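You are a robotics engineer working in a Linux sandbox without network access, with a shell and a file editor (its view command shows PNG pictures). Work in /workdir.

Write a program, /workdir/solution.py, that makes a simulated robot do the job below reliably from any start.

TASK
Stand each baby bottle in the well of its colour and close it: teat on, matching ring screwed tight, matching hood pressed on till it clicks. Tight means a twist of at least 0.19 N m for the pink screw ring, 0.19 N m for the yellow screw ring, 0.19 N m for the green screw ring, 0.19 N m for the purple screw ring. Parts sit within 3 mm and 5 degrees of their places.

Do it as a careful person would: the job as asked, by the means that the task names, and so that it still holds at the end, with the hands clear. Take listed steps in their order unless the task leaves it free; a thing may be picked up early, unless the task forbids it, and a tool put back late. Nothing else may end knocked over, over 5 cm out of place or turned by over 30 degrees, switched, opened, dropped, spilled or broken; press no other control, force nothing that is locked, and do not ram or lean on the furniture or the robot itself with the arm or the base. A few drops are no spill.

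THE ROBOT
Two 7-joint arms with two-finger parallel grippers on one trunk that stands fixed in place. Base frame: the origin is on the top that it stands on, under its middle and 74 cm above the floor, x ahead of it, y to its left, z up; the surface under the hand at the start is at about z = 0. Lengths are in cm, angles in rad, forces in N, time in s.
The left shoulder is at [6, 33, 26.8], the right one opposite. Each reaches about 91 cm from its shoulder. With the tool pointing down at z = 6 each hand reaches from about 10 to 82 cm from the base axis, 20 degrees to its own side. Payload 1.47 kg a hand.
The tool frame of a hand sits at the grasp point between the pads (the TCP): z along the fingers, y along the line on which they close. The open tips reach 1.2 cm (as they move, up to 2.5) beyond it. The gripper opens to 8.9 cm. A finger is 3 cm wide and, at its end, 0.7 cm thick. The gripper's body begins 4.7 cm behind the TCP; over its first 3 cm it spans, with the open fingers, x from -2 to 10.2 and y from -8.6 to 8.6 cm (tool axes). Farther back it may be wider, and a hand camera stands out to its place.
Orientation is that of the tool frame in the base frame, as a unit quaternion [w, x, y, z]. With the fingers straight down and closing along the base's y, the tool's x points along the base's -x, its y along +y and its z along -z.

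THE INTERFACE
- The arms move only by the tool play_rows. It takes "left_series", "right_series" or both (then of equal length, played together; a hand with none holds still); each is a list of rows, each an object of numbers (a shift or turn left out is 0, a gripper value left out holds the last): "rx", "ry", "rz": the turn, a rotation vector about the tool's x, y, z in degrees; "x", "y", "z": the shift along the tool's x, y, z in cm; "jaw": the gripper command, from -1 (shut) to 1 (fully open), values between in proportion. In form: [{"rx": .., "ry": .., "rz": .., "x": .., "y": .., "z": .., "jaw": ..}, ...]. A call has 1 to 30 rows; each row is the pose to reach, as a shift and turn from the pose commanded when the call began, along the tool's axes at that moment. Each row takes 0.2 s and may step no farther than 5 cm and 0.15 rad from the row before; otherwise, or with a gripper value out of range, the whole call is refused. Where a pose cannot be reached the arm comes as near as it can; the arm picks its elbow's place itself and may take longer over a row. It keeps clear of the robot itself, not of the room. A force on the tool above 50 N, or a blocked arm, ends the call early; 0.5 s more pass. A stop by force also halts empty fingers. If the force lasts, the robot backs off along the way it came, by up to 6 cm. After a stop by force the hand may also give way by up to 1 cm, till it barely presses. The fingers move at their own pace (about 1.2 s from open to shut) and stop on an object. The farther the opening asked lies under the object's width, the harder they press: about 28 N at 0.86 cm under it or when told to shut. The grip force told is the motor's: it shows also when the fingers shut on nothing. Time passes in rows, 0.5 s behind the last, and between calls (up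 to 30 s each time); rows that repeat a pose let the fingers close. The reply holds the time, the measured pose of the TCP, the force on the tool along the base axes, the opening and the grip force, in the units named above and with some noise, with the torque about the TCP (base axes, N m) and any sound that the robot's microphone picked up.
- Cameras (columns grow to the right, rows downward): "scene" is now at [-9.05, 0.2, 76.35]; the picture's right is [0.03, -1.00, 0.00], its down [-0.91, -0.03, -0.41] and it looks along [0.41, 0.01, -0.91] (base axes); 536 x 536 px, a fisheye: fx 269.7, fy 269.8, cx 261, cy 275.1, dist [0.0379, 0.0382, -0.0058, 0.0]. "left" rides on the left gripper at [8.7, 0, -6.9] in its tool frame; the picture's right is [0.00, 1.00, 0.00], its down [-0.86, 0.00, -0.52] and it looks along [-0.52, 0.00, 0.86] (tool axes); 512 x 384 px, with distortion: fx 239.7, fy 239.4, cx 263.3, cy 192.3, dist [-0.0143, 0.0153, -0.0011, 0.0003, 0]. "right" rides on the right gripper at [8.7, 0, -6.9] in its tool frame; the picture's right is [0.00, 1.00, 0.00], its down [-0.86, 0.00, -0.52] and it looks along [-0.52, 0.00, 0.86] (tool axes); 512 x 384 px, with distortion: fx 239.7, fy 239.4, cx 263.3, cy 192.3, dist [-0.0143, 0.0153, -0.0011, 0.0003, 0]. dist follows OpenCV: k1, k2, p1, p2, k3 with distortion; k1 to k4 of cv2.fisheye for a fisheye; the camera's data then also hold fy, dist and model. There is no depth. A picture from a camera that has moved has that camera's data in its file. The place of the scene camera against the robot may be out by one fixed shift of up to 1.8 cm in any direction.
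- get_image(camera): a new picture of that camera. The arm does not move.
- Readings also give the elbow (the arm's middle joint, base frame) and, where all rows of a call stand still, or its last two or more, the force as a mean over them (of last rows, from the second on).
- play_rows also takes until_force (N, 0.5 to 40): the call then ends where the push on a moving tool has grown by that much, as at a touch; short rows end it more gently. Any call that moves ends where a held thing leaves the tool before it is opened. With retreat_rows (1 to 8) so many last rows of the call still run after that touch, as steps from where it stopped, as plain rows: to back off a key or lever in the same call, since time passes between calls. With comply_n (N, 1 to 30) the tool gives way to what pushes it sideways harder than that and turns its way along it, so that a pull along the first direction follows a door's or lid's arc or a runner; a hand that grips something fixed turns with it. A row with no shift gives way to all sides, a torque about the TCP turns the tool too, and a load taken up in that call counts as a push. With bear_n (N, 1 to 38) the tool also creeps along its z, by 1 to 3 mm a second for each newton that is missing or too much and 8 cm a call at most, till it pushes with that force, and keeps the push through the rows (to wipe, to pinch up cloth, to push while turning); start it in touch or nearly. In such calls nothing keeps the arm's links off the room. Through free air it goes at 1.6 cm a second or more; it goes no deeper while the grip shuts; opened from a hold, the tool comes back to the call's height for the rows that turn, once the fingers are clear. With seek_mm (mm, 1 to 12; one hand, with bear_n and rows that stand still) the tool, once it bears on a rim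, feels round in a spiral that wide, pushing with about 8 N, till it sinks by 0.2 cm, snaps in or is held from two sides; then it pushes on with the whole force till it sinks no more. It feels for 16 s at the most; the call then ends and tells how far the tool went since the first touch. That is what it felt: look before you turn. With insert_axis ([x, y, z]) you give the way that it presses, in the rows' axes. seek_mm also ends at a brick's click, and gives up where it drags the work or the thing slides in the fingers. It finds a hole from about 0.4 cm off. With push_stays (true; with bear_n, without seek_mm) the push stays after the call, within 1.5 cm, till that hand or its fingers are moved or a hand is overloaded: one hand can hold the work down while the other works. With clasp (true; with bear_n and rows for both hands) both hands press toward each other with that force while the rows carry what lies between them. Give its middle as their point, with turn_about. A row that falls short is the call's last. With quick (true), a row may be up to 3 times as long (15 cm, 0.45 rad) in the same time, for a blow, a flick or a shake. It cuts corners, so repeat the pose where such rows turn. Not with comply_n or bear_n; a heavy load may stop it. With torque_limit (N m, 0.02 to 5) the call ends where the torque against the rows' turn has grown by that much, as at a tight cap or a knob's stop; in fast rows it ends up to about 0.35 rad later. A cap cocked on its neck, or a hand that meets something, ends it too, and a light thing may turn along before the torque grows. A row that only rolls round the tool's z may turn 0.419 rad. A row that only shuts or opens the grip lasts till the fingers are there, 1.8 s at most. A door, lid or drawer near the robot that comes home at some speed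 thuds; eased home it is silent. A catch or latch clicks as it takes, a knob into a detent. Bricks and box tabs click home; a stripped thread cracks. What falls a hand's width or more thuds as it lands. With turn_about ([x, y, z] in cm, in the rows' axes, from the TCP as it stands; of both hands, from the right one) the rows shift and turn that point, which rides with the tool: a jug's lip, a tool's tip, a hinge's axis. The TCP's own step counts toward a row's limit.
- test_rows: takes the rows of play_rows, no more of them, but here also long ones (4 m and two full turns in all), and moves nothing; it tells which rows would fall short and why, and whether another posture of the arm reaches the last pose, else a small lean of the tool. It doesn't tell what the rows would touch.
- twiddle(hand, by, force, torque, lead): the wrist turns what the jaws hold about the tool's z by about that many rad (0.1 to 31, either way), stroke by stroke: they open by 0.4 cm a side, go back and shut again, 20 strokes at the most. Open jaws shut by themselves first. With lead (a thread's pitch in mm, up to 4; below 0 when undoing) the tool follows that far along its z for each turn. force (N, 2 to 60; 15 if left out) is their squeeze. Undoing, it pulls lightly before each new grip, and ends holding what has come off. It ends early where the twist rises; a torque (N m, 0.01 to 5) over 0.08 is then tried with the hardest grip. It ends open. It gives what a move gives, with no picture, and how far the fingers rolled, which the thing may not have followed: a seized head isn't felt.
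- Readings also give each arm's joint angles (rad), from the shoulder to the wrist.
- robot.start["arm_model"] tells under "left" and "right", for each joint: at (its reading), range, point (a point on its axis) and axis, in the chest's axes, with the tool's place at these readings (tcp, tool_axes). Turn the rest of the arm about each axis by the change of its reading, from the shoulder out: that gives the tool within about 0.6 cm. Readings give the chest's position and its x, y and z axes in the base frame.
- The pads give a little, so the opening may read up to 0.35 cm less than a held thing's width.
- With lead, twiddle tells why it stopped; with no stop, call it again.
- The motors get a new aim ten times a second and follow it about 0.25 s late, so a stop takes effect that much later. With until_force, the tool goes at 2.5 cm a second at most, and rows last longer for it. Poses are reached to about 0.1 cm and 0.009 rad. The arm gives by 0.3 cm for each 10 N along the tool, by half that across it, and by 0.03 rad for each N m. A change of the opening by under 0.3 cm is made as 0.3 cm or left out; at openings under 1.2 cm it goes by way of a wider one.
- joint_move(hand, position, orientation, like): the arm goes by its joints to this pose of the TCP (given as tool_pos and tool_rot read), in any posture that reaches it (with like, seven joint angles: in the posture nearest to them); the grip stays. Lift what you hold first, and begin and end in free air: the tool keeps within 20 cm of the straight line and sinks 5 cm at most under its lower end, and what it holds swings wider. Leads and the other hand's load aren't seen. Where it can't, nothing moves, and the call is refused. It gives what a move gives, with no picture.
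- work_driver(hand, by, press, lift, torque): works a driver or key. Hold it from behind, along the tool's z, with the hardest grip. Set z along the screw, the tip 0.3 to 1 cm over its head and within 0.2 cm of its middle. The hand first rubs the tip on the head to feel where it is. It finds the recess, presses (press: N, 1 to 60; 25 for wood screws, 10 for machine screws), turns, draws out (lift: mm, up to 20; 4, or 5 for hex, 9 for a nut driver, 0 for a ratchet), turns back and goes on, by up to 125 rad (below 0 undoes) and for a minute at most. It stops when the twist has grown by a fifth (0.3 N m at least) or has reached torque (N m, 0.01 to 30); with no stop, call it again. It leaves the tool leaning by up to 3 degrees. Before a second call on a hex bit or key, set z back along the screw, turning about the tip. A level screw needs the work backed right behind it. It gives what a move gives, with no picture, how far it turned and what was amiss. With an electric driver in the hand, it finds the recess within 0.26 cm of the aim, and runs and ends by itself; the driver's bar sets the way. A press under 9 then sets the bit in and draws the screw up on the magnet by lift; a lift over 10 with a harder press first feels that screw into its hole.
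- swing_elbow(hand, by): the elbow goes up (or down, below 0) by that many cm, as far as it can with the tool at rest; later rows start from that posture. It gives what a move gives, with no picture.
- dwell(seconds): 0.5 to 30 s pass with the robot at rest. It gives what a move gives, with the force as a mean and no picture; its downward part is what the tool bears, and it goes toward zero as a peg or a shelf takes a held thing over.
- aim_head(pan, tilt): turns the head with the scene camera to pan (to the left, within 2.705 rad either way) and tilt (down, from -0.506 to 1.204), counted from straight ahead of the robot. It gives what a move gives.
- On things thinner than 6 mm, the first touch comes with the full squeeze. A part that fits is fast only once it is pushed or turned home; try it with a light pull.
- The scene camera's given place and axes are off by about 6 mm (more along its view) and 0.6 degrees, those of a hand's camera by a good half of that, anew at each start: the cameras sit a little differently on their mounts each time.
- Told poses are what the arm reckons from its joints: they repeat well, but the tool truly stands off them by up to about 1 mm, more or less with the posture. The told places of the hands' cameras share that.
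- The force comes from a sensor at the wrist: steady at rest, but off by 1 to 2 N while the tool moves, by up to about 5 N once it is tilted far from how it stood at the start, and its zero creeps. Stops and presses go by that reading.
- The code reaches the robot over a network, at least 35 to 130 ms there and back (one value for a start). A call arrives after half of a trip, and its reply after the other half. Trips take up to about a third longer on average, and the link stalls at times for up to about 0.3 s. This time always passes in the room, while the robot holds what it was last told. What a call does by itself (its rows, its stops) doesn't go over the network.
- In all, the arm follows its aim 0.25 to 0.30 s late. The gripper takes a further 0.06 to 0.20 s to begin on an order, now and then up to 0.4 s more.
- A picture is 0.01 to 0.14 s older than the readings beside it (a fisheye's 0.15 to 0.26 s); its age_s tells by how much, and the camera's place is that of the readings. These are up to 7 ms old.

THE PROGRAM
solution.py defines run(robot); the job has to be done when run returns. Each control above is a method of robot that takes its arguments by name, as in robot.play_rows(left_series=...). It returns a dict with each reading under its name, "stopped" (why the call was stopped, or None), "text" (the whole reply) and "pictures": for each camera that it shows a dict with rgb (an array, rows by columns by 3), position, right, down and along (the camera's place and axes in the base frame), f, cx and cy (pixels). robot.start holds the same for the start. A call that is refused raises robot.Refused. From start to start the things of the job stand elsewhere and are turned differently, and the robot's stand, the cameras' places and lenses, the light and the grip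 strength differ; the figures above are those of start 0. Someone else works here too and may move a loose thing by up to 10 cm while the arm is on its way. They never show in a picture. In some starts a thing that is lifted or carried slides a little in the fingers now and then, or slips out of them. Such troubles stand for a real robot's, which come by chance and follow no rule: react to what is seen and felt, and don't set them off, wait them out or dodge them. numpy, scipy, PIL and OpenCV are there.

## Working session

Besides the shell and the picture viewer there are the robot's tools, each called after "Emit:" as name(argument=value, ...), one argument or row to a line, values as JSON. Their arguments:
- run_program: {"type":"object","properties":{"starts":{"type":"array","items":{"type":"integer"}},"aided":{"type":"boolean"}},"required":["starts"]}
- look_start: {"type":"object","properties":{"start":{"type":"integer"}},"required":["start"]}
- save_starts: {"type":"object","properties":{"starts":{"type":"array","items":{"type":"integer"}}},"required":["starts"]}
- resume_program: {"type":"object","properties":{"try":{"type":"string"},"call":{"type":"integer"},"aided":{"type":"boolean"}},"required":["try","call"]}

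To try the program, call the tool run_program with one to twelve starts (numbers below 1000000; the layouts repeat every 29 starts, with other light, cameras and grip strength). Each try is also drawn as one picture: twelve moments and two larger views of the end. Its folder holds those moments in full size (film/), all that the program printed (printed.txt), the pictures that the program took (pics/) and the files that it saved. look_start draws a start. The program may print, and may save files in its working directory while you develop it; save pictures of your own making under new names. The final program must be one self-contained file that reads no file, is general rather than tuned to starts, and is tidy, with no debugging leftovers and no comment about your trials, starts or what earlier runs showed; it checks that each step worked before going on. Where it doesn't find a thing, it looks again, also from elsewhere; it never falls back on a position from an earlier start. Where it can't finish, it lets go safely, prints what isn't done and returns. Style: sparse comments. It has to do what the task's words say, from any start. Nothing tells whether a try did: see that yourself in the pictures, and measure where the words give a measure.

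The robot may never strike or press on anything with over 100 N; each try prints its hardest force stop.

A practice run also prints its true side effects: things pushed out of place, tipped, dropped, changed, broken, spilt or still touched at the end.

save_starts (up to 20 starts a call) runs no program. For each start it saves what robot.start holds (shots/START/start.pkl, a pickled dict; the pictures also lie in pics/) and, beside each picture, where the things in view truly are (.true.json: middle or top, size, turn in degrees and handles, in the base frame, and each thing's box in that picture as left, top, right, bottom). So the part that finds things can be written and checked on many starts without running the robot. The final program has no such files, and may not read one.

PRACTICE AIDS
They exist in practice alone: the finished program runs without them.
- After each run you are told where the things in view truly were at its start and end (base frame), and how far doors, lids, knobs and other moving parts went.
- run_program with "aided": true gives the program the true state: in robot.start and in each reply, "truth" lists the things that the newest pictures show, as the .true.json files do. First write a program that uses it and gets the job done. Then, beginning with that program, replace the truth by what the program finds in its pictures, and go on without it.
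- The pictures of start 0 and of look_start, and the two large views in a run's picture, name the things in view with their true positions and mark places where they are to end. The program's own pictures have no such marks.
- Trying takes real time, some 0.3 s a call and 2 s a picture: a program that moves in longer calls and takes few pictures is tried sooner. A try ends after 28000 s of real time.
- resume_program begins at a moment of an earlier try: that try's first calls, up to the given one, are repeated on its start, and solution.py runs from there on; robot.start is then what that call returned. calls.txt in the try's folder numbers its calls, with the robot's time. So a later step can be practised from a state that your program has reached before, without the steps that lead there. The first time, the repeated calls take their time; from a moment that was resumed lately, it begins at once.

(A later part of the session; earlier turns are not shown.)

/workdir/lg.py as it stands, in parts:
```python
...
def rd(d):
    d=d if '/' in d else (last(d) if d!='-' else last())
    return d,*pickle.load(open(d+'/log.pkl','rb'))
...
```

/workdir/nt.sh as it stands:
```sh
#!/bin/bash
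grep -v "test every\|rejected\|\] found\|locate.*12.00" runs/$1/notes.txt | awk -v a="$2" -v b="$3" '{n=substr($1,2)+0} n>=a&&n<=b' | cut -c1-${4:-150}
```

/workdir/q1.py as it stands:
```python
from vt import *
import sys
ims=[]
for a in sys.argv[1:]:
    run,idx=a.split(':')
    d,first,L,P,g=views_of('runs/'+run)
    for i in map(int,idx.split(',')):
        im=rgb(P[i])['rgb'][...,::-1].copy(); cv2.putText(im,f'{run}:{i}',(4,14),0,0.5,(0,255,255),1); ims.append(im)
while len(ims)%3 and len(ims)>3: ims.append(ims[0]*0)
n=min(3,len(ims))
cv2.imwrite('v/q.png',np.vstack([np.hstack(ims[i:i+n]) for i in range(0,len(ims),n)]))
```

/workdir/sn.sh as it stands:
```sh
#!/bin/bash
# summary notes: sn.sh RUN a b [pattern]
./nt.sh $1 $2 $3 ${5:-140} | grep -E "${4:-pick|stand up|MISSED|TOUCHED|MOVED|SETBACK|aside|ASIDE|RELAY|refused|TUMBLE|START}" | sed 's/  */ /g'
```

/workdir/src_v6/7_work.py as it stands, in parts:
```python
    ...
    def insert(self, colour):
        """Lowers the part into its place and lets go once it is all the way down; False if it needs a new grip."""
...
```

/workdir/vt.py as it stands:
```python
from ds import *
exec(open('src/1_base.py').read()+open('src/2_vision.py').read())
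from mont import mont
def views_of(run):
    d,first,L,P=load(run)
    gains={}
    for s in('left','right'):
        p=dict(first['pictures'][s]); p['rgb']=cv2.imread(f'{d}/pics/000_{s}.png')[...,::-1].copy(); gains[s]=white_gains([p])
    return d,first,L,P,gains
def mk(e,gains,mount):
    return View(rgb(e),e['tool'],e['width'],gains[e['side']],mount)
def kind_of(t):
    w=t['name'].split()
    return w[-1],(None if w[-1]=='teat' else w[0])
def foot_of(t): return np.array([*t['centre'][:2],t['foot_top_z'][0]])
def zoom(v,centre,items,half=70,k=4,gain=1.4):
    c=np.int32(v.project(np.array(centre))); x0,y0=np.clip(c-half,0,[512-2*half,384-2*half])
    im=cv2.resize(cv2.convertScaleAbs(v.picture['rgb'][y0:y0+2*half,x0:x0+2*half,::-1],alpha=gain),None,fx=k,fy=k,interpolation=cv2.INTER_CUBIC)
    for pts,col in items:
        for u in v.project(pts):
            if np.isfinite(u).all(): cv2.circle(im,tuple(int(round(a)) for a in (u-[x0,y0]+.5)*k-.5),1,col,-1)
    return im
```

Emit:
run_program(
  starts=[43,0,1,4,12,14,16,17,18,19],
  aided=true,
)

```text
start 43: the program ran to its end; ended at 939 s after 536 calls; force stops 0; side effects: none; picture: runs/039_start43/film.png
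truly, at the start (base frame, cm): pink baby bottle middle [46.2, -12.8, 5.8], turned -83.0 degrees; bottle teat middle [39.5, 40.9, 2.2], turned -178.0 degrees; yellow baby bottle middle [19.6, 35.7, 5.8], turned -140.0 degrees; bottle teat middle [8.1, -9.9, 2.2], turned 71.0 degrees; green baby bottle middle [17.6, -6.2, 5.8], turned -145.0 degrees; bottle teat middle [6.0, -18.1, 2.2], turned -2.0 degrees; purple baby bottle middle [35.2, -9.0, 5.8], turned -80.0 degrees; bottle teat middle [34.3, -31.1, 2.2], turned 122.0 degrees; pink screw ring middle [44.2, -34.2, 0.9], turned 164.0 degrees; pink bottle hood middle [35.1, 13.2, 2.3], turned -51.0 degrees; yellow screw ring middle [34.4, -42.9, 0.9], turned 94.0 degrees; yellow bottle hood middle [38.2, 29.4, 2.3], turned 71.0 degrees; green screw ring middle [32.7, 3.4, 0.9], turned -90.0 degrees; green bottle hood middle [24.2, -39.0, 2.3], turned 99.0 degrees; purple screw ring middle [30.1, 41.0, 0.9], turned 85.0 degrees; purple bottle hood middle [35.2, -20.9, 2.3], turned 169.0 degrees
truly, at the end (base frame, cm): pink baby bottle middle [25.0, 13.3, 6.6], turned 136.0 degrees; yellow baby bottle middle [25.0, 4.4, 6.6], turned 23.0 degrees; green baby bottle middle [25.1, -4.3, 6.6], turned 99.0 degrees; bottle teat middle [25.2, -4.2, 14.1], turned -135.0 degrees; purple baby bottle middle [25.1, -13.2, 6.6], turned 145.0 degrees; pink screw ring middle [25.0, 13.3, 12.1], turned -91.0 degrees; pink bottle hood middle [25.0, 13.3, 14.8], turned -61.0 degrees; yellow screw ring middle [25.0, 4.4, 12.1], turned -132.0 degrees; yellow bottle hood middle [25.0, 4.4, 14.8], turned 25.0 degrees; green screw ring middle [25.1, -4.3, 12.1], turned -37.0 degrees; green bottle hood middle [25.1, -4.3, 14.8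], turned 175.0 degrees; purple screw ring middle [25.1, -13.2, 12.1], turned 45.0 degrees; purple bottle hood middle [25.1, -13.2, 14.8], turned -165.0 degrees
pink: done
yellow: done
green: done
purple: done

start 0: the program ran to its end; ended at 1366 s after 821 calls; force stops 0; side effects: none; picture: runs/039_start0/film.png
truly, at the start (base frame, cm): pink baby bottle middle [52.7, -27.6, 5.8], turned 43.0 degrees; bottle teat middle [21.4, 38.7, 2.2], turned -135.0 degrees; yellow baby bottle middle [32.6, 26.2, 5.8], turned -28.0 degrees; bottle teat middle [18.7, -21.4, 2.2], turned -134.0 degrees; green baby bottle middle [9.5, -11.4, 5.8], turned 1.0 degrees; bottle teat middle [33.0, -10.7, 2.2], turned -52.0 degrees; purple baby bottle middle [41.8, 19.4, 5.8], turned 0.0 degrees; bottle teat middle [8.3, 18.9, 2.2], turned 135.0 degrees; pink screw ring middle [35.6, -20.5, 0.9], turned 109.0 degrees; pink bottle hood middle [32.7, 14.9, 2.3], turned -77.0 degrees; yellow screw ring middle [30.2, -42.7, 0.9], turned 113.0 degrees; yellow bottle hood middle [42.4, 6.7, 2.3], turned -77.0 degrees; green screw ring middle [34.3, 2.3, 0.9], turned -90.0 degrees; green bottle hood middle [42.3, -48.3, 2.3], turned 76.0 degrees; purple screw ring middle [17.9, 28.8, 0.9], turned 16.0 degrees; purple bottle hood middle [43.0, -3.4, 2.3], turned -75.0 degrees
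truly, at the end (base frame, cm): pink baby bottle middle [25.0, 13.1, 6.6], turned -21.0 degrees; yellow baby bottle middle [25.0, 4.4, 6.6], turned -169.0 degrees; green baby bottle middle [24.9, -4.5, 6.6], turned -140.0 degrees; purple baby bottle middle [25.1, -13.1, 6.6], turned -177.0 degrees; pink screw ring middle [25.0, 13.1, 12.1], turned -176.0 degrees; pink bottle hood middle [25.0, 13.1, 14.8], turned -66.0 degrees; yellow screw ring middle [25.0, 4.4, 12.1], turned -119.0 degrees; yellow bottle hood middle [25.0, 4.4, 14.8], turned -56.0 degrees; green screw ring middle [24.9, -4.5, 12.1], turned -27.0 degrees; green bottle hood middle [24.9, -4.5, 14.8], turned 155.0 degrees; purple screw ring middle [25.1, -13.1, 12.1], turned -48.0 degrees; purple bottle hood middle [25.1, -13.1, 14.8], turned -64.0 degrees
Setback: the green bottle did not get there: None
Setback: the teat did not get there: None
Setback: the purple ring did not get there: None
Setback: the green hood did not get there: None
pink: done
yellow: done
green: done
purple: done

start 1: the program ran to its end; ended at 2309 s after 1150 calls; force stops 3, the hardest at 68 N; side effects: none; picture: runs/039_start1/film.png
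truly, at the start (base frame, cm): pink baby bottle middle [11.1, -10.6, 5.8], turned 98.0 degrees; yellow baby bottle middle [42.2, 45.2, 5.8], turned 25.0 degrees; bottle teat middle [33.7, 23.3, 2.2], turned -136.0 degrees; green baby bottle middle [17.0, 1.1, 5.8], turned -21.0 degrees; bottle teat middle [33.5, -41.6, 2.2], turned 81.0 degrees; purple baby bottle middle [32.6, 34.2, 5.8], turned -133.0 degrees; bottle teat middle [9.7, 15.7, 2.2], turned 38.0 degrees; pink screw ring middle [9.7, -19.6, 0.9], turned 75.0 degrees; pink bottle hood middle [41.1, 10.0, 2.3], turned -151.0 degrees; yellow screw ring middle [36.7, -12.8, 0.9], turned 175.0 degrees; yellow bottle hood middle [28.6, 56.8, 2.3], turned -163.0 degrees; green screw ring middle [42.5, 24.1, 0.9], turned -41.0 degrees; green bottle hood middle [46.9, -21.3, 2.3], turned -86.0 degrees; purple screw ring middle [25.4, 44.7, 0.9], turned -178.0 degrees; purple bottle hood middle [35.2, 0.2, 2.3], turned -167.0 degrees; leaflet middle [59.3, 9.3, 13.3], turned -94.0 degrees
truly, at the end (base frame, cm): pink baby bottle middle [25.1, 23.2, 6.6], turned -45.0 degrees; yellow baby bottle middle [25.1, 14.3, 6.6], turned -174.0 degrees; green baby bottle middle [25.1, 5.5, 6.6], turned -166.0 degrees; bottle teat middle [26.6, -18.4, 13.4], turned 172.0 degrees; purple baby bottle middle [26.6, -18.5, 5.8], turned -156.0 degrees; pink screw ring middle [25.1, 23.2, 12.1], turned -9.0 degrees; pink bottle hood middle [25.1, 23.2, 14.8], turned -155.0 degrees; yellow screw ring middle [25.1, 14.3, 12.2], turned -94.0 degrees; yellow bottle hood middle [25.1, 14.3, 14.8], turned 105.0 degrees; green bottle hood middle [25.1, 5.5, 14.8], turned -35.0 degrees; purple screw ring middle [25.4, 44.7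, 0.9], turned -178.0 degrees; purple bottle hood middle [35.2, 0.2, 2.3], turned -167.0 degrees
Setback: the green bottle did not get there: None
Setback: no bottle was found
Setback: the teat did not get there: None
Setback: the left hand was stopped: stopped in row 5 (left hand): the force on the tool passed its limit at 68 N (the readings are from after the stop); the commanded pose is now the measured one
Setback: no teat was found
Setback: the pink ring did not get there: None
Setback: the pink hood did not get there: None
Setback: no teat was found
Setback: no teat was found
Setback: the teat could not be picked up
pink: done
yellow: done
green: done
purple: not done: teat on, ring screwed tight, hood clicked on

start 4: the program ran to its end; ended at 1505 s after 803 calls; force stops 0; side effects: none; picture: runs/039_start4/film.png
truly, at the start (base frame, cm): pink baby bottle middle [42.9, 5.1, 5.8], turned -95.0 degrees; bottle teat middle [42.8, 60.2, 2.2], turned -124.0 degrees; yellow baby bottle middle [17.8, 19.7, 5.8], turned 134.0 degrees; bottle teat middle [45.6, 24.1, 2.2], turned -173.0 degrees; green baby bottle middle [35.3, -16.0, 5.8], turned -113.0 degrees; bottle teat middle [18.2, -2.6, 2.2], turned 132.0 degrees; purple baby bottle middle [36.7, 41.4, 5.8], turned -57.0 degrees; bottle teat middle [37.3, 19.6, 2.2], turned 177.0 degrees; pink screw ring middle [44.8, -12.9, 0.9], turned 113.0 degrees; pink bottle hood middle [19.0, 44.5, 2.3], turned 139.0 degrees; yellow screw ring middle [12.4, -13.4, 0.9], turned -151.0 degrees; yellow bottle hood middle [44.7, 51.4, 2.3], turned 26.0 degrees; green screw ring middle [33.4, 55.3, 0.9], turned 7.0 degrees; green bottle hood middle [36.8, -30.5, 2.3], turned 21.0 degrees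; purple bottle hood middle [34.8, 1.2, 2.3], turned 177.0 degrees; leaflet middle [61.8, 23.9, 13.3], turned -84.0 degrees
truly, at the end (base frame, cm): pink baby bottle middle [25.1, 33.3, 6.6], turned -100.0 degrees; yellow baby bottle middle [25.1, 24.4, 6.6], turned -43.0 degrees; green baby bottle middle [25.1, 15.5, 6.6], turned 124.0 degrees; purple baby bottle middle [25.1, 6.7, 6.6], turned 104.0 degrees; pink screw ring middle [25.1, 33.3, 12.1], turned -153.0 degrees; pink bottle hood middle [25.1, 33.3, 14.8], turned 104.0 degrees; yellow screw ring middle [25.1, 24.4, 12.2], turned -139.0 degrees; yellow bottle hood middle [25.1, 24.4, 14.8], turned -26.0 degrees; green screw ring middle [25.1, 15.5, 12.2], turned -10.0 degrees; green bottle hood middle [25.1, 15.5, 14.8], turned 76.0 degrees; purple screw ring middle [25.1, 6.7, 12.1], turned 72.0 degrees; purple bottle hood middle [25.1, 6.7, 14.8], turned 165.0 degrees
Setback: the yellow bottle did not get there: None
Setback: the teat did not get there: None
Setback: the yellow ring did not get there: None
Setback: the purple hood did not get there: None
pink: done
yellow: done
green: done
purple: done

start 12: the program ran to its end; ended at 3127 s after 1343 calls; force stops 0; side effects: none; picture: runs/039_start12/film.png
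truly, at the start (base frame, cm): pink baby bottle middle [43.9, -10.2, 5.8], turned -138.0 degrees; bottle teat middle [24.8, 43.4, 2.2], turned 91.0 degrees; yellow baby bottle middle [48.0, 28.8, 5.8], turned 179.0 degrees; bottle teat middle [51.8, -34.7, 2.2], turned -155.0 degrees; green baby bottle middle [33.3, -33.7, 5.8], turned -154.0 degrees; bottle teat middle [19.5, -38.6, 2.2], turned 114.0 degrees; purple baby bottle middle [42.5, 3.9, 5.8], turned 76.0 degrees; bottle teat middle [13.7, 14.6, 2.2], turned -169.0 degrees; pink screw ring middle [28.3, -24.9, 0.9], turned -101.0 degrees; pink bottle hood middle [37.9, 15.7, 2.3], turned 169.0 degrees; yellow screw ring middle [33.8, -1.5, 0.9], turned -177.0 degrees; yellow bottle hood middle [34.6, 27.9, 2.3], turned 103.0 degrees; green screw ring middle [34.5, 6.7, 0.9], turned 96.0 degrees; green bottle hood middle [43.1, -46.5, 2.3], turned -10.0 degrees; purple screw ring middle [16.4, 23.5, 0.9], turned -69.0 degrees; purple bottle hood middle [41.8, -22.8, 2.3], turned 163.0 degrees
truly, at the end (base frame, cm): pink baby bottle middle [25.1, 13.1, 6.6], turned -137.0 degrees; yellow baby bottle middle [25.0, 4.5, 6.6], turned 1.0 degrees; bottle teat middle [31.9, -11.8, 2.7], turned -76.0 degrees; green baby bottle middle [25.1, -4.3, 6.6], turned 133.0 degrees; purple baby bottle middle [49.0, 4.2, 4.8], turned 77.0 degrees; pink screw ring middle [25.1, 13.1, 12.1], turned 14.0 degrees; pink bottle hood middle [25.1, 13.1, 14.8], turned 153.0 degrees; yellow screw ring middle [25.0, 4.5, 12.1], turned -3.0 degrees; yellow bottle hood middle [25.0, 4.5, 14.8], turned 55.0 degrees; green screw ring middle [25.1, -4.3, 12.1], turned 153.0 degrees; green bottle hood middle [25.1, -4.3, 14.8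], turned 64.0 degrees; purple screw ring middle [16.4, 23.5, 0.9], turned -69.0 degrees; purple bottle hood middle [41.8, -22.8, 2.3], turned 163.0 degrees
Setback: the pink bottle did not get there: None
Setback: no bottle was found
Setback: no bottle was found
Setback: no bottle was found
Setback: the teat did not get there: None
Setback: the pink ring did not get there: None
Setback: the pink ring could not be stood up
Setback: no bottle was found
Setback: no bottle was found
Setback: no bottle was found
Setback: the pink hood did not get there: None
pink: done
yellow: done
green: done
purple: not done: bottle in its well, teat on, ring screwed tight, hood clicked on

start 14: the program ran to its end; ended at 1751 s after 994 calls; force stops 0; side effects: none; picture: runs/039_start14/film.png
truly, at the start (base frame, cm): pink baby bottle middle [46.2, -12.8, 5.8], turned -83.0 degrees; bottle teat middle [39.5, 40.9, 2.2], turned -178.0 degrees; yellow baby bottle middle [19.6, 35.7, 5.8], turned -140.0 degrees; bottle teat middle [8.1, -9.9, 2.2], turned 71.0 degrees; green baby bottle middle [17.6, -6.2, 5.8], turned -145.0 degrees; bottle teat middle [6.0, -18.1, 2.2], turned -2.0 degrees; purple baby bottle middle [35.2, -9.0, 5.8], turned -80.0 degrees; bottle teat middle [34.3, -31.1, 2.2], turned 122.0 degrees; pink screw ring middle [44.2, -34.2, 0.9], turned 164.0 degrees; pink bottle hood middle [35.1, 13.2, 2.3], turned -51.0 degrees; yellow screw ring middle [34.4, -42.9, 0.9], turned 94.0 degrees; yellow bottle hood middle [38.2, 29.4, 2.3], turned 71.0 degrees; green screw ring middle [32.7, 3.4, 0.9], turned -90.0 degrees; green bottle hood middle [24.2, -39.0, 2.3], turned 99.0 degrees; purple screw ring middle [30.1, 41.0, 0.9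], turned 85.0 degrees; purple bottle hood middle [35.2, -20.9, 2.3], turned 169.0 degrees
truly, at the end (base frame, cm): yellow baby bottle middle [24.9, 4.5, 6.6], turned 16.0 degrees; green baby bottle middle [24.9, -4.4, 6.6], turned 151.0 degrees; purple baby bottle middle [41.5, 7.3, 2.7], turned -158.0 degrees; bottle teat middle [25.1, -14.0, 3.0], turned 142.0 degrees; pink bottle hood middle [25.0, 13.2, 14.8], turned -67.0 degrees; yellow bottle hood middle [24.9, 4.5, 14.8], turned 25.0 degrees; green screw ring middle [24.9, -4.4, 12.2], turned -17.0 degrees; green bottle hood middle [24.9, -4.4, 14.8], turned 174.0 degrees; purple screw ring middle [30.1, 41.0, 0.9], turned 85.0 degrees; purple bottle hood middle [35.2, -20.9, 2.3], turned 169.0 degrees
Setback: the green bottle did not get there: None
Setback: the teat did not get there: None
Setback: the teat could not be picked up
Setback: the teat is not in its place
Setback: the pink hood did not get there: None
Setback: the teat is not in its place
Setback: no teat was found
Setback: no teat was found
pink: done
yellow: done
green: done
purple: not done: teat on, ring screwed tight, hood clicked on

start 16: the program ran to its end; ended at 2010 s after 1026 calls; force stops 0; side effects: none; picture: runs/039_start16/film.png
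truly, at the start (base frame, cm): pink baby bottle middle [18.0, 10.5, 5.8], turned -10.0 degrees; bottle teat middle [43.6, 35.3, 2.2], turned 134.0 degrees; yellow baby bottle middle [16.3, 25.0, 5.8], turned 14.0 degrees; bottle teat middle [46.3, -6.5, 2.2], turned 4.0 degrees; green baby bottle middle [42.1, 5.8, 5.8], turned -79.0 degrees; bottle teat middle [26.1, -13.4, 2.2], turned -85.0 degrees; purple baby bottle middle [40.8, 54.8, 5.8], turned 67.0 degrees; bottle teat middle [42.3, 17.1, 2.2], turned 149.0 degrees; pink screw ring middle [36.5, -8.7, 0.9], turned -140.0 degrees; pink bottle hood middle [34.8, 25.2, 2.3], turned -177.0 degrees; yellow screw ring middle [37.9, -20.3, 0.9], turned 173.0 degrees; green screw ring middle [34.6, 45.7, 0.9], turned 45.0 degrees; green bottle hood middle [26.3, -30.5, 2.3], turned -135.0 degrees; purple bottle hood middle [12.4, -10.1, 2.3], turned -27.0 degrees; leaflet middle [60.5, 24.1, 13.3], turned -84.0 degrees
truly, at the end (base frame, cm): pink baby bottle middle [25.0, 33.3, 6.6], turned -79.0 degrees; yellow baby bottle middle [25.1, 24.4, 6.6], turned -125.0 degrees; green baby bottle middle [25.0, 15.7, 6.6], turned 157.0 degrees; purple baby bottle middle [25.1, 6.7, 6.6], turned -140.0 degrees; pink screw ring middle [25.0, 33.3, 12.1], turned -26.0 degrees; pink bottle hood middle [25.0, 33.3, 14.8], turned -156.0 degrees; yellow screw ring middle [25.1, 24.4, 12.1], turned -103.0 degrees; yellow bottle hood middle [25.1, 24.4, 14.8], turned -117.0 degrees; green screw ring middle [25.0, 15.7, 12.1], turned 52.0 degrees; green bottle hood middle [25.0, 15.7, 14.8], turned -103.0 degrees; purple screw ring middle [25.1, 6.7, 12.1], turned 163.0 degrees; purple bottle hood middle [25.1, 6.7,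 14.8], turned -7.0 degrees
Setback: the yellow bottle did not get there: None
Setback: the teat did not get there: None
Setback: the teat is not where it was
Setback: the pink ring did not get there: None
Setback: the yellow hood did not get there: None
pink: done
yellow: done
green: done
purple: done

start 17: the program ran to its end; ended at 1182 s after 713 calls; force stops 0; side effects: none; picture: runs/039_start17/film.png
truly, at the start (base frame, cm): pink baby bottle middle [39.7, -60.7, 5.8], turned -7.0 degrees; bottle teat middle [29.1, 20.5, 2.2], turned 169.0 degrees; yellow baby bottle middle [44.7, 18.3, 5.8], turned -148.0 degrees; bottle teat middle [39.4, -12.7, 2.2], turned -127.0 degrees; bottle teat middle [27.4, -34.0, 2.2], turned 42.0 degrees; purple baby bottle middle [17.9, -14.5, 5.8], turned 98.0 degrees; bottle teat middle [10.4, -9.3, 2.2], turned -61.0 degrees; pink screw ring middle [40.4, -35.9, 0.9], turned -92.0 degrees; pink bottle hood middle [36.8, 5.0, 2.3], turned 85.0 degrees; yellow screw ring middle [38.8, -50.4, 0.9], turned 7.0 degrees; yellow bottle hood middle [42.2, 32.7, 2.3], turned 11.0 degrees; green screw ring middle [11.9, 3.0, 0.9], turned 38.0 degrees; green bottle hood middle [20.0, -37.9, 2.3], turned 86.0 degrees; purple screw ring middle [18.1, 19.4, 0.9], turned 66.0 degrees; purple bottle hood middle [38.7, -23.9, 2.3], turned -59.0 degrees; leaflet middle [59.2, -10.0, 13.3], turned -92.0 degrees
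truly, at the end (base frame, cm): pink baby bottle middle [24.9, 3.3, 6.6], turned -43.0 degrees; yellow baby bottle middle [25.0, -5.5, 6.6], turned 40.0 degrees; bottle teat middle [25.1, -14.4, 14.1], turned 98.0 degrees; green baby bottle middle [25.0, -14.3, 6.6], turned -153.0 degrees; purple baby bottle middle [25.1, -23.1, 6.6], turned -17.0 degrees; pink screw ring middle [24.9, 3.3, 12.2], turned 26.0 degrees; pink bottle hood middle [24.9, 3.3, 14.8], turned 93.0 degrees; yellow screw ring middle [25.0, -5.5, 12.2], turned 141.0 degrees; yellow bottle hood middle [25.0, -5.5, 14.8], turned -44.0 degrees; green screw ring middle [25.0, -14.3, 12.2], turned 86.0 degrees; green bottle hood middle [25.0, -14.3, 14.8], turned 145.0 degrees; purple screw ring middle [25.1, -23.1, 12.1], turned 74.0 degrees; purple bottle hood middle [25.1, -23.1, 14.8], turned -59.0 degrees; leaflet middle [59.2, -10.0, 13.3], turned -92.0 degrees
Setback: the purple bottle did not get there: None
Setback: the teat did not get there: None
Setback: the pink ring did not get there: None
Setback: the yellow hood did not get there: None
pink: done
yellow: done
green: done
purple: done

start 18: the program ran to its end; ended at 1827 s after 1073 calls; force stops 0; side effects: none; picture: runs/039_start18/film.png
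truly, at the start (base frame, cm): pink baby bottle middle [44.8, -5.7, 5.8], turned -159.0 degrees; bottle teat middle [44.6, 31.2, 2.2], turned 102.0 degrees; bottle teat middle [15.7, 7.2, 2.2], turned 160.0 degrees; green baby bottle middle [27.0, -12.2, 5.8], turned -151.0 degrees; bottle teat middle [32.0, -2.6, 2.2], turned -14.0 degrees; purple baby bottle middle [42.5, 46.6, 5.8], turned -170.0 degrees; bottle teat middle [46.3, 16.9, 2.2], turned 82.0 degrees; pink screw ring middle [43.5, 6.7, 0.9], turned 53.0 degrees; pink bottle hood middle [33.1, 38.6, 2.3], turned 87.0 degrees; yellow screw ring middle [17.0, -20.3, 0.9], turned 40.0 degrees; yellow bottle hood middle [31.3, 50.9, 2.3], turned -65.0 degrees; green screw ring middle [34.6, 16.3, 0.9], turned 165.0 degrees; green bottle hood middle [38.8, -19.5, 2.3], turned -115.0 degrees; purple bottle hood middle [36.5, 27.4, 2.3], turned 17.0 degrees; leaflet middle [62.3, 13.0, 13.3], turned -84.0 degrees
truly, at the end (base frame, cm): pink baby bottle middle [25.2, 33.3, 6.6], turned -165.0 degrees; yellow baby bottle middle [25.1, 24.4, 6.6], turned -149.0 degrees; green baby bottle middle [25.0, 15.5, 6.6], turned 76.0 degrees; bottle teat middle [32.0, -2.6, 2.2], turned -14.0 degrees; purple baby bottle middle [38.2, 31.1, 2.6], turned 61.0 degrees; pink bottle hood middle [25.2, 33.3, 14.8], turned 123.0 degrees; yellow screw ring middle [25.1, 24.4, 12.2], turned 161.0 degrees; yellow bottle hood middle [25.1, 24.4, 14.8], turned -128.0 degrees; green screw ring middle [25.0, 15.5, 12.1], turned -105.0 degrees; green bottle hood middle [25.0, 15.5, 14.8], turned -96.0 degrees; purple screw ring middle [12.7, 57.8, 0.9], turned 127.0 degrees; purple bottle hood middle [35.8, 26.3, 2.3], turned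 24.0 degrees
Setback: the purple bottle did not get there: None
Setback: the purple bottle could not be picked up
Setback: the purple bottle could not be picked up
Setback: the teat did not get there: None
Setback: the green ring did not get there: None
Setback: the pink hood did not get there: None
Setback: the pink hood could not be picked up
Setback: the purple bottle could not be picked up
Setback: the purple bottle could not be picked up
Setback: the purple bottle could not be picked up
pink: done
yellow: done
green: done
purple: not done: bottle in its well, teat on, ring screwed tight, hood clicked on

start 19: the program ran to its end; ended at 1448 s after 841 calls; force stops 0; side effects: none; picture: runs/039_start19/film.png
truly, at the start (base frame, cm): pink baby bottle middle [43.3, -44.3, 5.8], turned -114.0 degrees; bottle teat middle [44.9, 17.7, 2.2], turned -123.0 degrees; yellow baby bottle middle [42.1, 8.6, 5.8], turned 48.0 degrees; bottle teat middle [42.7, -3.2, 2.2], turned 33.0 degrees; green baby bottle middle [26.9, -40.8, 5.8], turned -51.0 degrees; bottle teat middle [46.0, -55.7, 2.2], turned -169.0 degrees; purple baby bottle middle [6.5, 23.2, 5.8], turned 2.0 degrees; bottle teat middle [42.1, -11.3, 2.2], turned 113.0 degrees; pink screw ring middle [31.2, -59.5, 0.9], turned 144.0 degrees; pink bottle hood middle [10.2, 3.4, 2.3], turned -42.0 degrees; yellow screw ring middle [8.5, -22.5, 0.9], turned 28.0 degrees; yellow bottle hood middle [22.2, 16.4, 2.3], turned 53.0 degrees; green screw ring middle [43.5, -30.7, 0.9], turned 113.0 degrees; green bottle hood middle [34.2, -29.4, 2.3], turned 178.0 degrees; purple screw ring middle [31.2, 24.8, 0.9], turned -167.0 degrees; purple bottle hood middle [33.8, -9.0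, 2.3], turned -1.0 degrees
truly, at the end (base frame, cm): pink baby bottle middle [24.9, 3.2, 6.6], turned -162.0 degrees; yellow baby bottle middle [25.1, -5.5, 6.6], turned -82.0 degrees; green baby bottle middle [25.1, -14.3, 6.6], turned -105.0 degrees; purple baby bottle middle [24.9, -23.1, 6.6], turned -48.0 degrees; pink screw ring middle [24.9, 3.2, 12.2], turned -65.0 degrees; pink bottle hood middle [24.9, 3.2, 14.8], turned -50.0 degrees; yellow screw ring middle [25.1, -5.5, 12.2], turned 64.0 degrees; yellow bottle hood middle [25.1, -5.5, 14.8], turned 13.0 degrees; green screw ring middle [25.1, -14.3, 12.1], turned -150.0 degrees; green bottle hood middle [25.1, -14.3, 14.8], turned -140.0 degrees; purple screw ring middle [24.9, -23.1, 12.2], turned -166.0 degrees; purple bottle hood middle [24.9, -23.1, 14.8], turned -25.0 degrees; leaflet middle [62.5, -6.4, 13.3], turned -92.0 degrees
Setback: the purple bottle did not get there: None
Setback: the teat did not get there: None
Setback: the pink ring did not get there: None
Setback: the pink hood did not get there: None
pink: done
yellow: done
green: done
purple: done
```

```bash
cd /workdir; ./sn.sh 039_start1 90 460 "DROP|pick|stand up|MISSED|TOUCHED|MOVED|SETBACK|aside|perched|NUDGE|=====|put|found|missing" 170 | head -70
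```

```text
[90] ===== green bottle
[94] pick green bottle [0. 0. 1.] left lean 0.00 fold 0 cost 0.03
[105] DROP green bottle at seat [24.68 5.57 4.37]
[107] SETBACK the green bottle did not get there: None 
[123] missing ((bottle, green))
[136] missing ((bottle, green))
[153] missing ((bottle, green))
[153] ===== green bottle
[167] perched bottle green 0.00 [24.96 3.79 -2.28] [0.07 0.07 1. ] 0.40
[167] SETBACK no bottle was found 
[181] missing ((bottle, green))
[198] missing ((bottle, green))
[211] missing ((bottle, green))
[211] ===== green bottle
[225] perched bottle green 0.02 [24.49 5.86 0.87] [ 0.06 -0.01 1. ] 0.66
[225] ===== purple bottle
[229] pick purple bottle [0. 0. 1.] left lean 0.00 fold 0 cost 0.60
[242] put purple bottle True high 0.10 off [0.01 0.07 0.1 ] [-0.4 0.2 1. ]
[245] ===== pink teat
[249] pick teat [0. 0. 1.] left lean 16.00 fold 0 cost 2.25
[262] put teat True high -0.00 off [ 0.11 -0.03 -0. ] [ 0.1 -0.8 0.5]
[265] ===== yellow teat
[269] pick teat [0. 0. 1.] left lean 8.00 fold 0 cost 1.10
[282] put teat True high 0.10 off [ 0.07 -0.03 0.1 ] [-0.1 -0.6 0.2]
[285] ===== green teat
[289] pick teat [0. 0. 1.] left lean 16.00 fold 0 cost 2.55
[303] put teat True high 0.01 off [ 0.04 -0.03 0.01] [ 0.1 -0.6 -0.5]
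[306] ===== purple teat
[311] pick teat [0. 0. 1.] right lean 0.00 fold 0 cost 0.44
[321] DROP teat at seat [24.75 -3.2 14.01]
[323] SETBACK the teat did not get there: None 
[339] missing ((teat, None))
[356] missing ((teat, None))
[369] missing ((teat, None))
[369] ===== purple teat
[382] perched teat None 0.50 [24.28 -3. 11.83] [0.4 0. 0.92] 0.79
[385] pick teat [0.4 0. 0.92] left lean 7.00 fold 0 cost 4.09
[398] stand up teat lean -6.00 of -16.84 cost 1.19 0.24 [ 31.99 -26. 2.86]
[399] SETBACK the left hand was stopped: stopped in row 5 (left hand): the force on the tool passed its limit at 68 N (the readings are from after the stop); the commande
[404] stand up teat lean -6.00 of -16.84 cost 1.19 0.24 [ 31.99 -26. 2.86]
[432] missing ((teat, None))
[445] missing ((teat, None))
[458] missing ((teat, None))
[458] ===== purple teat
```

```bash
cd /workdir; python3 lg.py runs/039_start1 382 410 "purple baby" | grep -v "test every" | cut -c1-250 ; python3 lg.py runs/039_start1 153 226 "green baby" | grep "img\|perched"  | cut -c1-150 | sed -n '1,6p;24,34p'; python3 q1.py 039_start1:158,161,164,167,379,382
```

```text
382 img left [25.0, -3.2, 6.6]/0/177
      [382] perched teat None 0.50 [24.28 -3.   11.83] [0.4  0.   0.92] 0.79
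383 join l n0 t667 [24.71 -2.96 34.02] yaw0 ln7 F[0.0, -0.8, 0.1] Tz0.01 w8.87/0.0   [25.0, -3.2, 6.6]/0/177
385 play l n4 t668 [24.75 -3.1  20.92] yaw0 ln7 F[0.0, -0.7, 0.0] Tz0.01 w5.77/0.1   [25.0, -3.2, 6.6]/0/177
      [385] pick teat [0.4  0.   0.92] left lean 7.00 fold 0 cost 4.09
386 img left [25.0, -3.2, 6.6]/0/177
      [386] reconsider teat 1.00 1.00
387 play l n1 t669 [24.73 -2.98 20.94] yaw0 ln7 F[0.1, -0.9, 0.0] Tz0.01 w5.77/0.1   [25.0, -3.2, 6.6]/0/177
388 play l n3 t670 [24.66 -3.05 19.99] yaw0 ln7 F[0.2, -0.9, 0.0] Tz0.0 w5.77/0.1 {'until_force': 6}  [25.0, -3.2, 6.6]/0/177
389 img left [25.0, -3.2, 6.6]/0/177
      [389] reconsider teat 1.00 1.00
390 play l n13 t674 [24.69 -2.98 13.76] yaw0 ln7 F[-0.1, -0.9, -0.1] Tz0.0 w5.77/0.0 {'until_force': 6}  [25.0, -3.2, 6.6]/0/177
391 play l n2 t675 [24.69 -2.98 13.78] yaw1 ln7 F[0.0, -1.0, 0.3] Tz0.0 w4.31/24.8   [25.0, -3.1, 6.6]/1/177
392 img left [25.0, -3.1, 6.6]/1/177
      [392] in hand teat quality 0.54 shift [-0.44  0.01  0.05] pivot 0.00 foot [23.84 -3.01 11.83]
393 play l n3 t677 [24.72 -2.98 20.99] yaw1 ln7 F[0.1, -0.8, -0.8] Tz0.0 w4.31/25.4   [25.0, -3.1, 13.8]/1/177
394 play l n3 t678 [24.68 -3.01 33.94] yaw1 ln7 F[0.0, -1.0, -0.9] Tz0.0 w4.31/24.8   [24.9, -3.1, 26.8]/1/177
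395 join r n0 t680 [-39.95 -46.75  44.02] yaw196 ln0 F[0.2, -0.3, -0.1] Tz0.0 w6.97/0.0   
396 join l n0 t682 [ 31.99 -21.03  33.94] yaw30 ln6 F[-0.3, -0.2, -0.8] Tz0.01 w4.31/25.0   [33.6, -20.2, 27.0]/13/-154
398 play l n4 t685 [ 32.05 -25.97  21.08] yaw30 ln6 F[-0.1, -0.4, -0.8] Tz0.03 w4.31/24.8   [33.7, -25.1, 14.2]/13/-154
      [398] stand up teat lean -6.00 of -16.84 cost 1.19 0.24 [ 31.99 -26.     2.86]
399 play l n5 t686 [ 32.42 -26.49  12.52] yaw31 ln7 F[-0.1, 0.1, -0.3] Tz0.02 w4.31/24.7  ['stops so far: 1, the hardest at 68 N', 'stopped in row 5 (left hand): the force on the tool passed its limit at 68 N (the readings are from after the stop); t
      [399] SETBACK the left hand was stopped: stopped in row 5 (left hand): the force on the tool passed its limit at 68 N (the readings are from after the stop); the commanded pose is now the measured one 
400 play l n3 t688 [ 32.24 -26.56  20.97] yaw31 ln7 F[-0.2, -0.2, -1.4] Tz0.03 w4.31/24.4  ['stops so far: 1, the hardest at 68 N'] [33.9, -25.6, 14.6]/13/-156
401 play l n4 t689 [ 30.17 -21.58  33.97] yaw31 ln7 F[-0.2, -0.5, -1.5] Tz0.03 w4.31/24.7  ['stops so far: 1, the hardest at 68 N'] [31.8, -20.6, 27.6]/13/-156
402 join l n0 t690 [ 32.03 -21.03  34.05] yaw30 ln6 F[-0.2, -0.3, -1.1] Tz0.02 w4.31/24.9  ['stops so far: 1, the hardest at 68 N'] [33.6, -20.1, 27.7]/12/-156
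404 play l n4 t692 [ 32.   -25.98  20.99] yaw30 ln6 F[-0.1, -0.2, -1.2] Tz0.02 w4.31/24.9  ['stops so far: 1, the hardest at 68 N'] [33.5, -25.1, 14.6]/12/-156
      [404] stand up teat lean -6.00 of -16.84 cost 1.19 0.24 [ 31.99 -26.     2.86]
405 play l n5 t694 [ 32.46 -26.57  12.48] yaw30 ln7 F[-0.4, 0.0, 1.1] Tz0.03 w4.31/25.1  ['stops so far: 2, the hardest at 68 N', 'stopped in row 5 (left hand): the force on the tool passed its limit at 55 N (the readings are from after the stop); th
406 play l n3 t696 [ 32.49 -26.61  20.87] yaw31 ln7 F[0.0, -0.4, -0.9] Tz0.04 w4.31/24.8  ['stops so far: 2, the hardest at 68 N'] [34.0, -25.8, 14.5]/11/-156
407 play l n4 t697 [ 30.5  -21.66  33.96] yaw31 ln7 F[-0.1, -0.2, -0.7] Tz0.02 w4.31/24.6  ['stops so far: 2, the hardest at 68 N'] [32.0, -20.8, 27.6]/11/-156
408 test left hand would fall short: row 2 (row 2: the arm is stretched; short by 0.5 cm and 0.0 rad; another posture of the arm reaches the last pose) [32.0, -20.8, 27.6]/11/-156
410 play l n3 t698 [ 24.21 -19.86  33.87] yaw31 ln7 F[-0.2, -0.4, -0.9] Tz0.02 w4.31/25.3  ['stops so far: 2, the hardest at 68 N'] [25.7, -19.0, 27.5]/11/-156
153 img right [25.0, 5.7, 6.6]/0/-13
158 img right [25.0, 5.7, 6.6]/0/-13
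161 img right [25.0, 5.7, 6.6]/0/-13
164 img right [25.0, 5.7, 6.6]/0/-13
167 img right [25.0, 5.7, 6.6]/0/-13
      [167] perched bottle green 0.00 [24.96  3.79 -2.28] [0.07 0.07 1.  ] 0.40
207 img left [25.0, 5.7, 6.6]/0/-13
209 img left [25.0, 5.7, 6.6]/0/-13
211 img left [25.0, 5.7, 6.6]/0/-13
216 img right [25.0, 5.7, 6.6]/0/-13
219 img right [25.0, 5.7, 6.6]/0/-13
222 img right [25.0, 5.7, 6.6]/0/-13
225 img right [25.0, 5.7, 6.6]/0/-13
      [225] perched bottle green 0.02 [24.49  5.86  0.87] [ 0.06 -0.01  1.  ] 0.66
```

View /workdir/v/q.png

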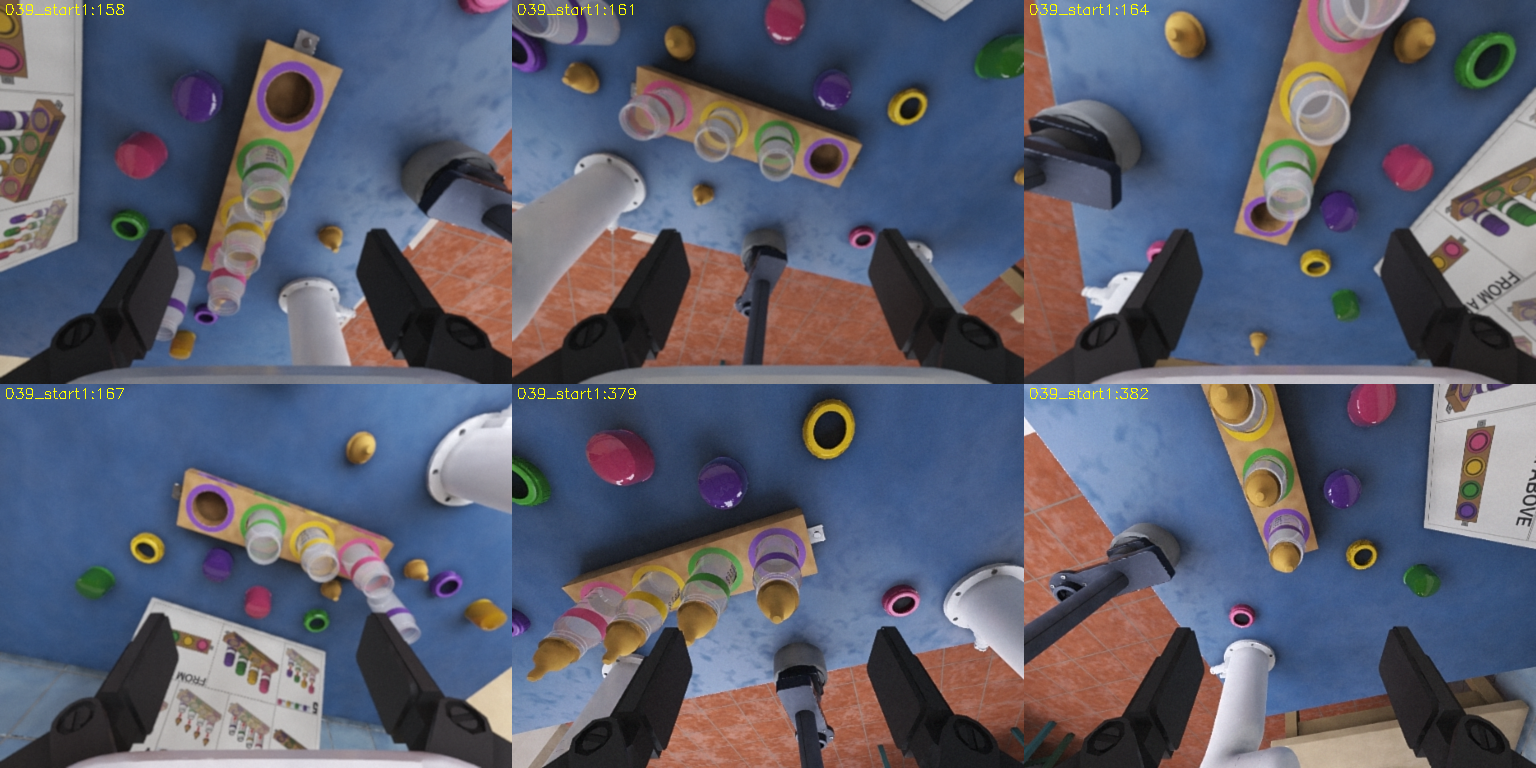

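```bash
cd /workdir; P="DROP|pick|stand up|MISSED|TOUCHED|MOVED|SETBACK|aside|perched|NUDGE|found .*2\.7|missing|SLID"; echo 12; ./sn.sh 039_start12 46 260 "$P" 150 | head -24; echo 14; ./sn.sh 039_start14 250 700 "$P" 150 | grep -v "missing\|pick .* \[0. 0. 1.\]" | head -34;  echo 18; ./sn.sh 039_start18 100 260 "$P" 150 | head -24
```

```text
12
[48] pick pink bottle [0. 0. 1.] left lean 0.00 fold 0 cost 0.36
[58] DROP pink bottle [30.72 6.33 5.95]
[60] SETBACK the pink bottle did not get there: None 
[76] missing ((bottle, purple))
[89] missing ((bottle, purple))
[106] missing ((bottle, purple))
[110] pick pink bottle [ 0.8 -0.61 0. ] right lean 28.00 fold 0 cost 4.36
[125] stand up pink bottle lean -60.00 of -62.06 cost 5.35 0.28 [43.34 -0.55 8.1 ]
[143] missing ((bottle, purple))
[160] missing ((bottle, purple))
[173] missing ((bottle, purple))
[176] pick pink bottle [0. 0. 1.] left lean 0.00 fold 0 cost 0.13
[196] pick yellow bottle [0. 0. 1.] left lean 0.00 fold 0 cost 0.01
[217] pick green bottle [0. 0. 1.] right lean 0.00 fold 0 cost 0.43
[247] SETBACK no bottle was found 
14
[304] DROP teat at seat [ 25.4 -13.23 13.97]
[306] SETBACK the teat did not get there: None 
[356] pick teat [-0.22 0.89 -0.41] right lean -63.00 fold 0 cost 9.18
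[362] MISSED teat 2.40
[368] pick teat [-0.22 0.89 -0.41] right lean -63.00 fold 0 cost 8.88
[374] MISSED teat 2.40
[380] pick teat [-0.22 0.89 -0.41] right lean -63.00 fold 0 cost 8.88
[386] MISSED teat 2.40
[392] pick teat [-0.22 0.89 -0.41] right lean -63.00 fold 0 cost 8.88
[399] MISSED teat 2.40
[401] SETBACK the teat could not be picked up 
[460] perched teat None 0.47 [ 25.83 -13.43 12.49] [-0.77 0.31 0.56] 0.88
[463] pick teat [-0.77 0.31 0.56] left lean -14.00 fold 0 cost 4.51
[474] stand up teat lean 30.00 of 42.27 cost 2.73 0.84 [44.33 1.09 3.18]
[495] pick teat [ 0.89 -0.22 -0.41] right lean 0.00 fold 0 cost 2.00
[508] stand up teat lean -78.00 of -114.13 cost 7.62 12.21 [40.55 -6.37 4.85]
[550] SETBACK the teat is not in its place 
18
[110] pick purple bottle [0. 0. 1.] left lean 0.00 fold 0 cost 0.00
[120] DROP purple bottle [42.98 31.95 6.04]
[122] SETBACK the purple bottle did not get there: None 
[138] missing ()
[142] pick purple bottle [-0.98 0.22 0. ] left lean 14.00 fold 0 cost 7.45
[149] MISSED purple bottle 4.40
[155] pick purple bottle [-0.97 0.24 0. ] left lean 14.00 fold 0 cost 7.15
[162] MISSED purple bottle 4.36
[169] pick purple bottle [-0.97 0.23 0. ] left lean 14.00 fold 0 cost 7.15
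[176] MISSED purple bottle 4.40
[183] pick purple bottle [-0.97 0.26 0. ] left lean 14.00 fold 0 cost 7.14
[190] MISSED purple bottle 4.31
[192] SETBACK the purple bottle could not be picked up 
[208] missing ()
[212] pick purple bottle [-0.97 0.24 0. ] left lean 14.00 fold 0 cost 7.10
[219] MISSED purple bottle 4.36
[226] pick purple bottle [-0.96 0.28 0. ] left lean 14.00 fold 0 cost 7.14
[233] MISSED purple bottle 4.40
[239] pick purple bottle [-0.95 0.3 0. ] left lean 14.00 fold 0 cost 7.14
[246] MISSED purple bottle 4.36
[253] pick purple bottle [-0.95 0.31 0. ] left lean 14.00 fold 0 cost 7.09
[260] MISSED purple bottle 4.40
```

```bash
cd /workdir; python3 - <<'E'
from lg import *
def show(run,i,names):
    d,first,L=rd('runs/'+run)
    print(run,i,[(t['name'],t['centre'],t['tilt']) for t in L[i-1][2].get('truth',[]) if any(n in t['name'] for n in names) and (t['tilt']>3)])
for i in (70,76,106,143,247): show('039_start12',i,['bottle','ring'])
for i in (322,357,460,475,490,509,530,546,550): show('039_start14',i,['teat','purple baby'])
show('039_start18',143,['bottle'])
E
python3 lg.py runs/039_start18 143 150 "purple baby" | cut -c1-200;  python3 lg.py runs/039_start14 464 476 "purple baby" | cut -c1-200 | grep -v "img\|recons"; python3 - <<'E'
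import sys; sys.path.insert(0,'/workdir')
from vt import *
for r,a,b in (('039_start12',60,78),('039_start14',445,462),('039_start18',142,150)):
    print([i for i in views_of('runs/'+r)[3] if a<i<b])
E
```

```text
039_start12 70 [('pink baby bottle', [36.9, 0.0, 3.1], 99), ('purple baby bottle', [48.6, 3.5, 5.0], 60)]
039_start12 76 [('pink baby bottle', [36.9, 0.0, 3.1], 99), ('purple baby bottle', [48.6, 3.5, 5.0], 60)]
039_start12 106 [('pink baby bottle', [36.9, 0.0, 3.1], 99), ('purple baby bottle', [48.6, 3.5, 5.0], 60)]
039_start12 143 [('purple baby bottle', [48.6, 4.1, 5.0], 60)]
039_start12 247 [('purple baby bottle', [48.6, 4.1, 5.0], 60)]
039_start14 322 [('bottle teat', [24.1, -12.8, 13.7], 59)]
039_start14 357 [('bottle teat', [24.1, -12.8, 13.7], 59)]
039_start14 460 [('bottle teat', [24.1, -12.8, 13.7], 59)]
039_start14 475 [('purple baby bottle', [42.0, 7.2, 4.1], 74), ('bottle teat', [56.5, -62.5, 1.3], 114)]
039_start14 490 [('purple baby bottle', [41.5, 7.2, 2.7], 90), ('bottle teat', [56.5, -62.5, 1.3], 114)]
039_start14 509 [('purple baby bottle', [41.5, 7.2, 2.7], 90), ('bottle teat', [40.0, -8.0, 9.7], 38)]
039_start14 530 [('purple baby bottle', [41.5, 7.3, 2.7], 90)]
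039_start14 546 [('purple baby bottle', [41.5, 7.3, 2.7], 90)]
039_start14 550 [('purple baby bottle', [41.5, 7.3, 2.7], 90)]
039_start18 143 [('purple baby bottle', [36.9, 32.7, 2.6], 90)]
143 img left [36.9, 32.7, 2.6]/90/75
      [143] reconsider purple bottle 1.12 1.00
      [143] ways (([-0.97  0.23  0.  ], 0.65), ([-0.97  0.22  0.  ], 0.65), ([-0.97  0.23  0.  ], 0.65))
      [143]   now ([42.44 31.28  2.7 ], [-0.97  0.23  0.  ]) [42.39 31.29  2.7 ] [-0.97  0.22  0.  ] 0.96
144 play l n1 t235 [40.52 31.71 21.08] yaw-13 ln14 F[0.3, 0.0, 0.1] Tz0.03 w7.24/0.0   [36.9, 32.7, 2.6]/90/75
145 play l n24 t241 [40.55 31.76  9.32] yaw-13 ln14 F[0.3, 0.0, 0.5] Tz0.02 w7.24/0.2 {'until_force': 6}  [36.9, 32.7, 2.6]/90/75
146 img left [36.9, 32.7, 2.6]/90/75
      [146] reconsider purple bottle 0.72 1.00
      [146] ways (([-0.97  0.23  0.  ], 0.65), ([-0.97  0.23  0.  ], 0.64), ([-0.97  0.23  0.  ], 0.65))
      [146]   now ([42.44 31.27  2.7 ], [-0.97  0.23  0.  ]) [42.46 31.25  2.7 ] [-0.97  0.24  0.  ] 0.85
147 play l n1 t242 [40.66 31.75  9.36] yaw-14 ln14 F[0.1, 0.1, 0.2] Tz0.02 w7.24/0.0   [36.9, 32.7, 2.6]/90/75
148 play l n7 t244 [40.61 31.72  6.07] yaw-14 ln14 F[0.3, 0.1, 0.3] Tz0.03 w7.24/0.0 {'until_force': 6}  [36.9, 32.7, 2.6]/90/75
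149 play l n2 t246 [40.8  31.69  6.43] yaw-14 ln13 F[-0.6, 0.5, 6.8] Tz0.03 w4.4/24.0   [37.0, 32.6, 2.8]/88/83
      [149] MISSED purple bottle 4.40
150 play l n2 t248 [40.82 31.65  6.42] yaw-14 ln13 F[0.5, 0.0, 0.3] Tz0.03 w7.15/0.0   [36.9, 32.6, 2.6]/90/75
465 play l n4 t781 [ 25.04 -13.13  19.11] yaw-22 ln14 F[0.8, 0.6, 0.1] Tz-0.02 w5.8/0.1 {'until_force': 6}  [25.1, -13.2, 6.6]/0/-80
467 play l n11 t784 [ 25.02 -13.14  14.08] yaw-22 ln14 F[1.0, 0.6, 0.2] Tz-0.02 w5.8/0.1 {'until_force': 6}  [25.1, -13.2, 6.6]/0/-80
468 play l n2 t785 [ 25.02 -13.15  14.11] yaw-22 ln14 F[0.9, 0.4, 0.6] Tz-0.02 w4.32/28.1   [25.1, -13.2, 6.6]/0/-80
      [469] in hand teat quality 0.25 shift [-0.13  0.   -0.03] pivot 0.00 foot [ 25.7  -13.42  12.49]
470 play l n3 t787 [ 25.05 -13.08  20.99] yaw-22 ln14 F[1.1, 0.4, -0.7] Tz-0.03 w4.32/28.8   [25.1, -13.1, 13.5]/0/-80
471 play l n3 t788 [ 25.12 -13.03  34.02] yaw-22 ln14 F[1.0, 0.5, -0.4] Tz-0.02 w4.32/27.4   [25.2, -13.1, 26.5]/1/-80
472 join l n0 t791 [44.41  1.08 34.02] yaw-70 ln30 F[0.7, 0.3, -0.4] Tz0.08 w4.32/28.4   [42.6, 5.8, 28.5]/44/-136
473 test every row is in reach [42.6, 5.8, 28.5]/44/-136
474 play l n4 t792 [44.33  1.09 20.97] yaw-70 ln30 F[0.8, 0.1, -0.1] Tz0.1 w4.32/28.4  ['heard: thud'] [42.5, 5.9, 15.5]/44/-135
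      [474] stand up teat lean 30.00 of 42.27 cost 2.73 0.84 [44.33  1.09  3.18]
475 play l n5 t794 [44.42  1.13  7.18] yaw-70 ln30 F[1.0, 0.1, 0.5] Tz0.11 w4.32/27.7   [42.0, 7.2, 4.1]/74/-148
476 play l n18 t798 [44.37  1.15  4.24] yaw-70 ln30 F[0.6, 0.4, -0.4] Tz0.09 w4.32/28.0 {'until_force': 4} ["stopped in row 15 (left hand): the force on the tool changed by as much as was asked; the c
[65, 67, 69, 72, 74, 76]
[446, 451, 454, 457, 460]
[143, 146]
```

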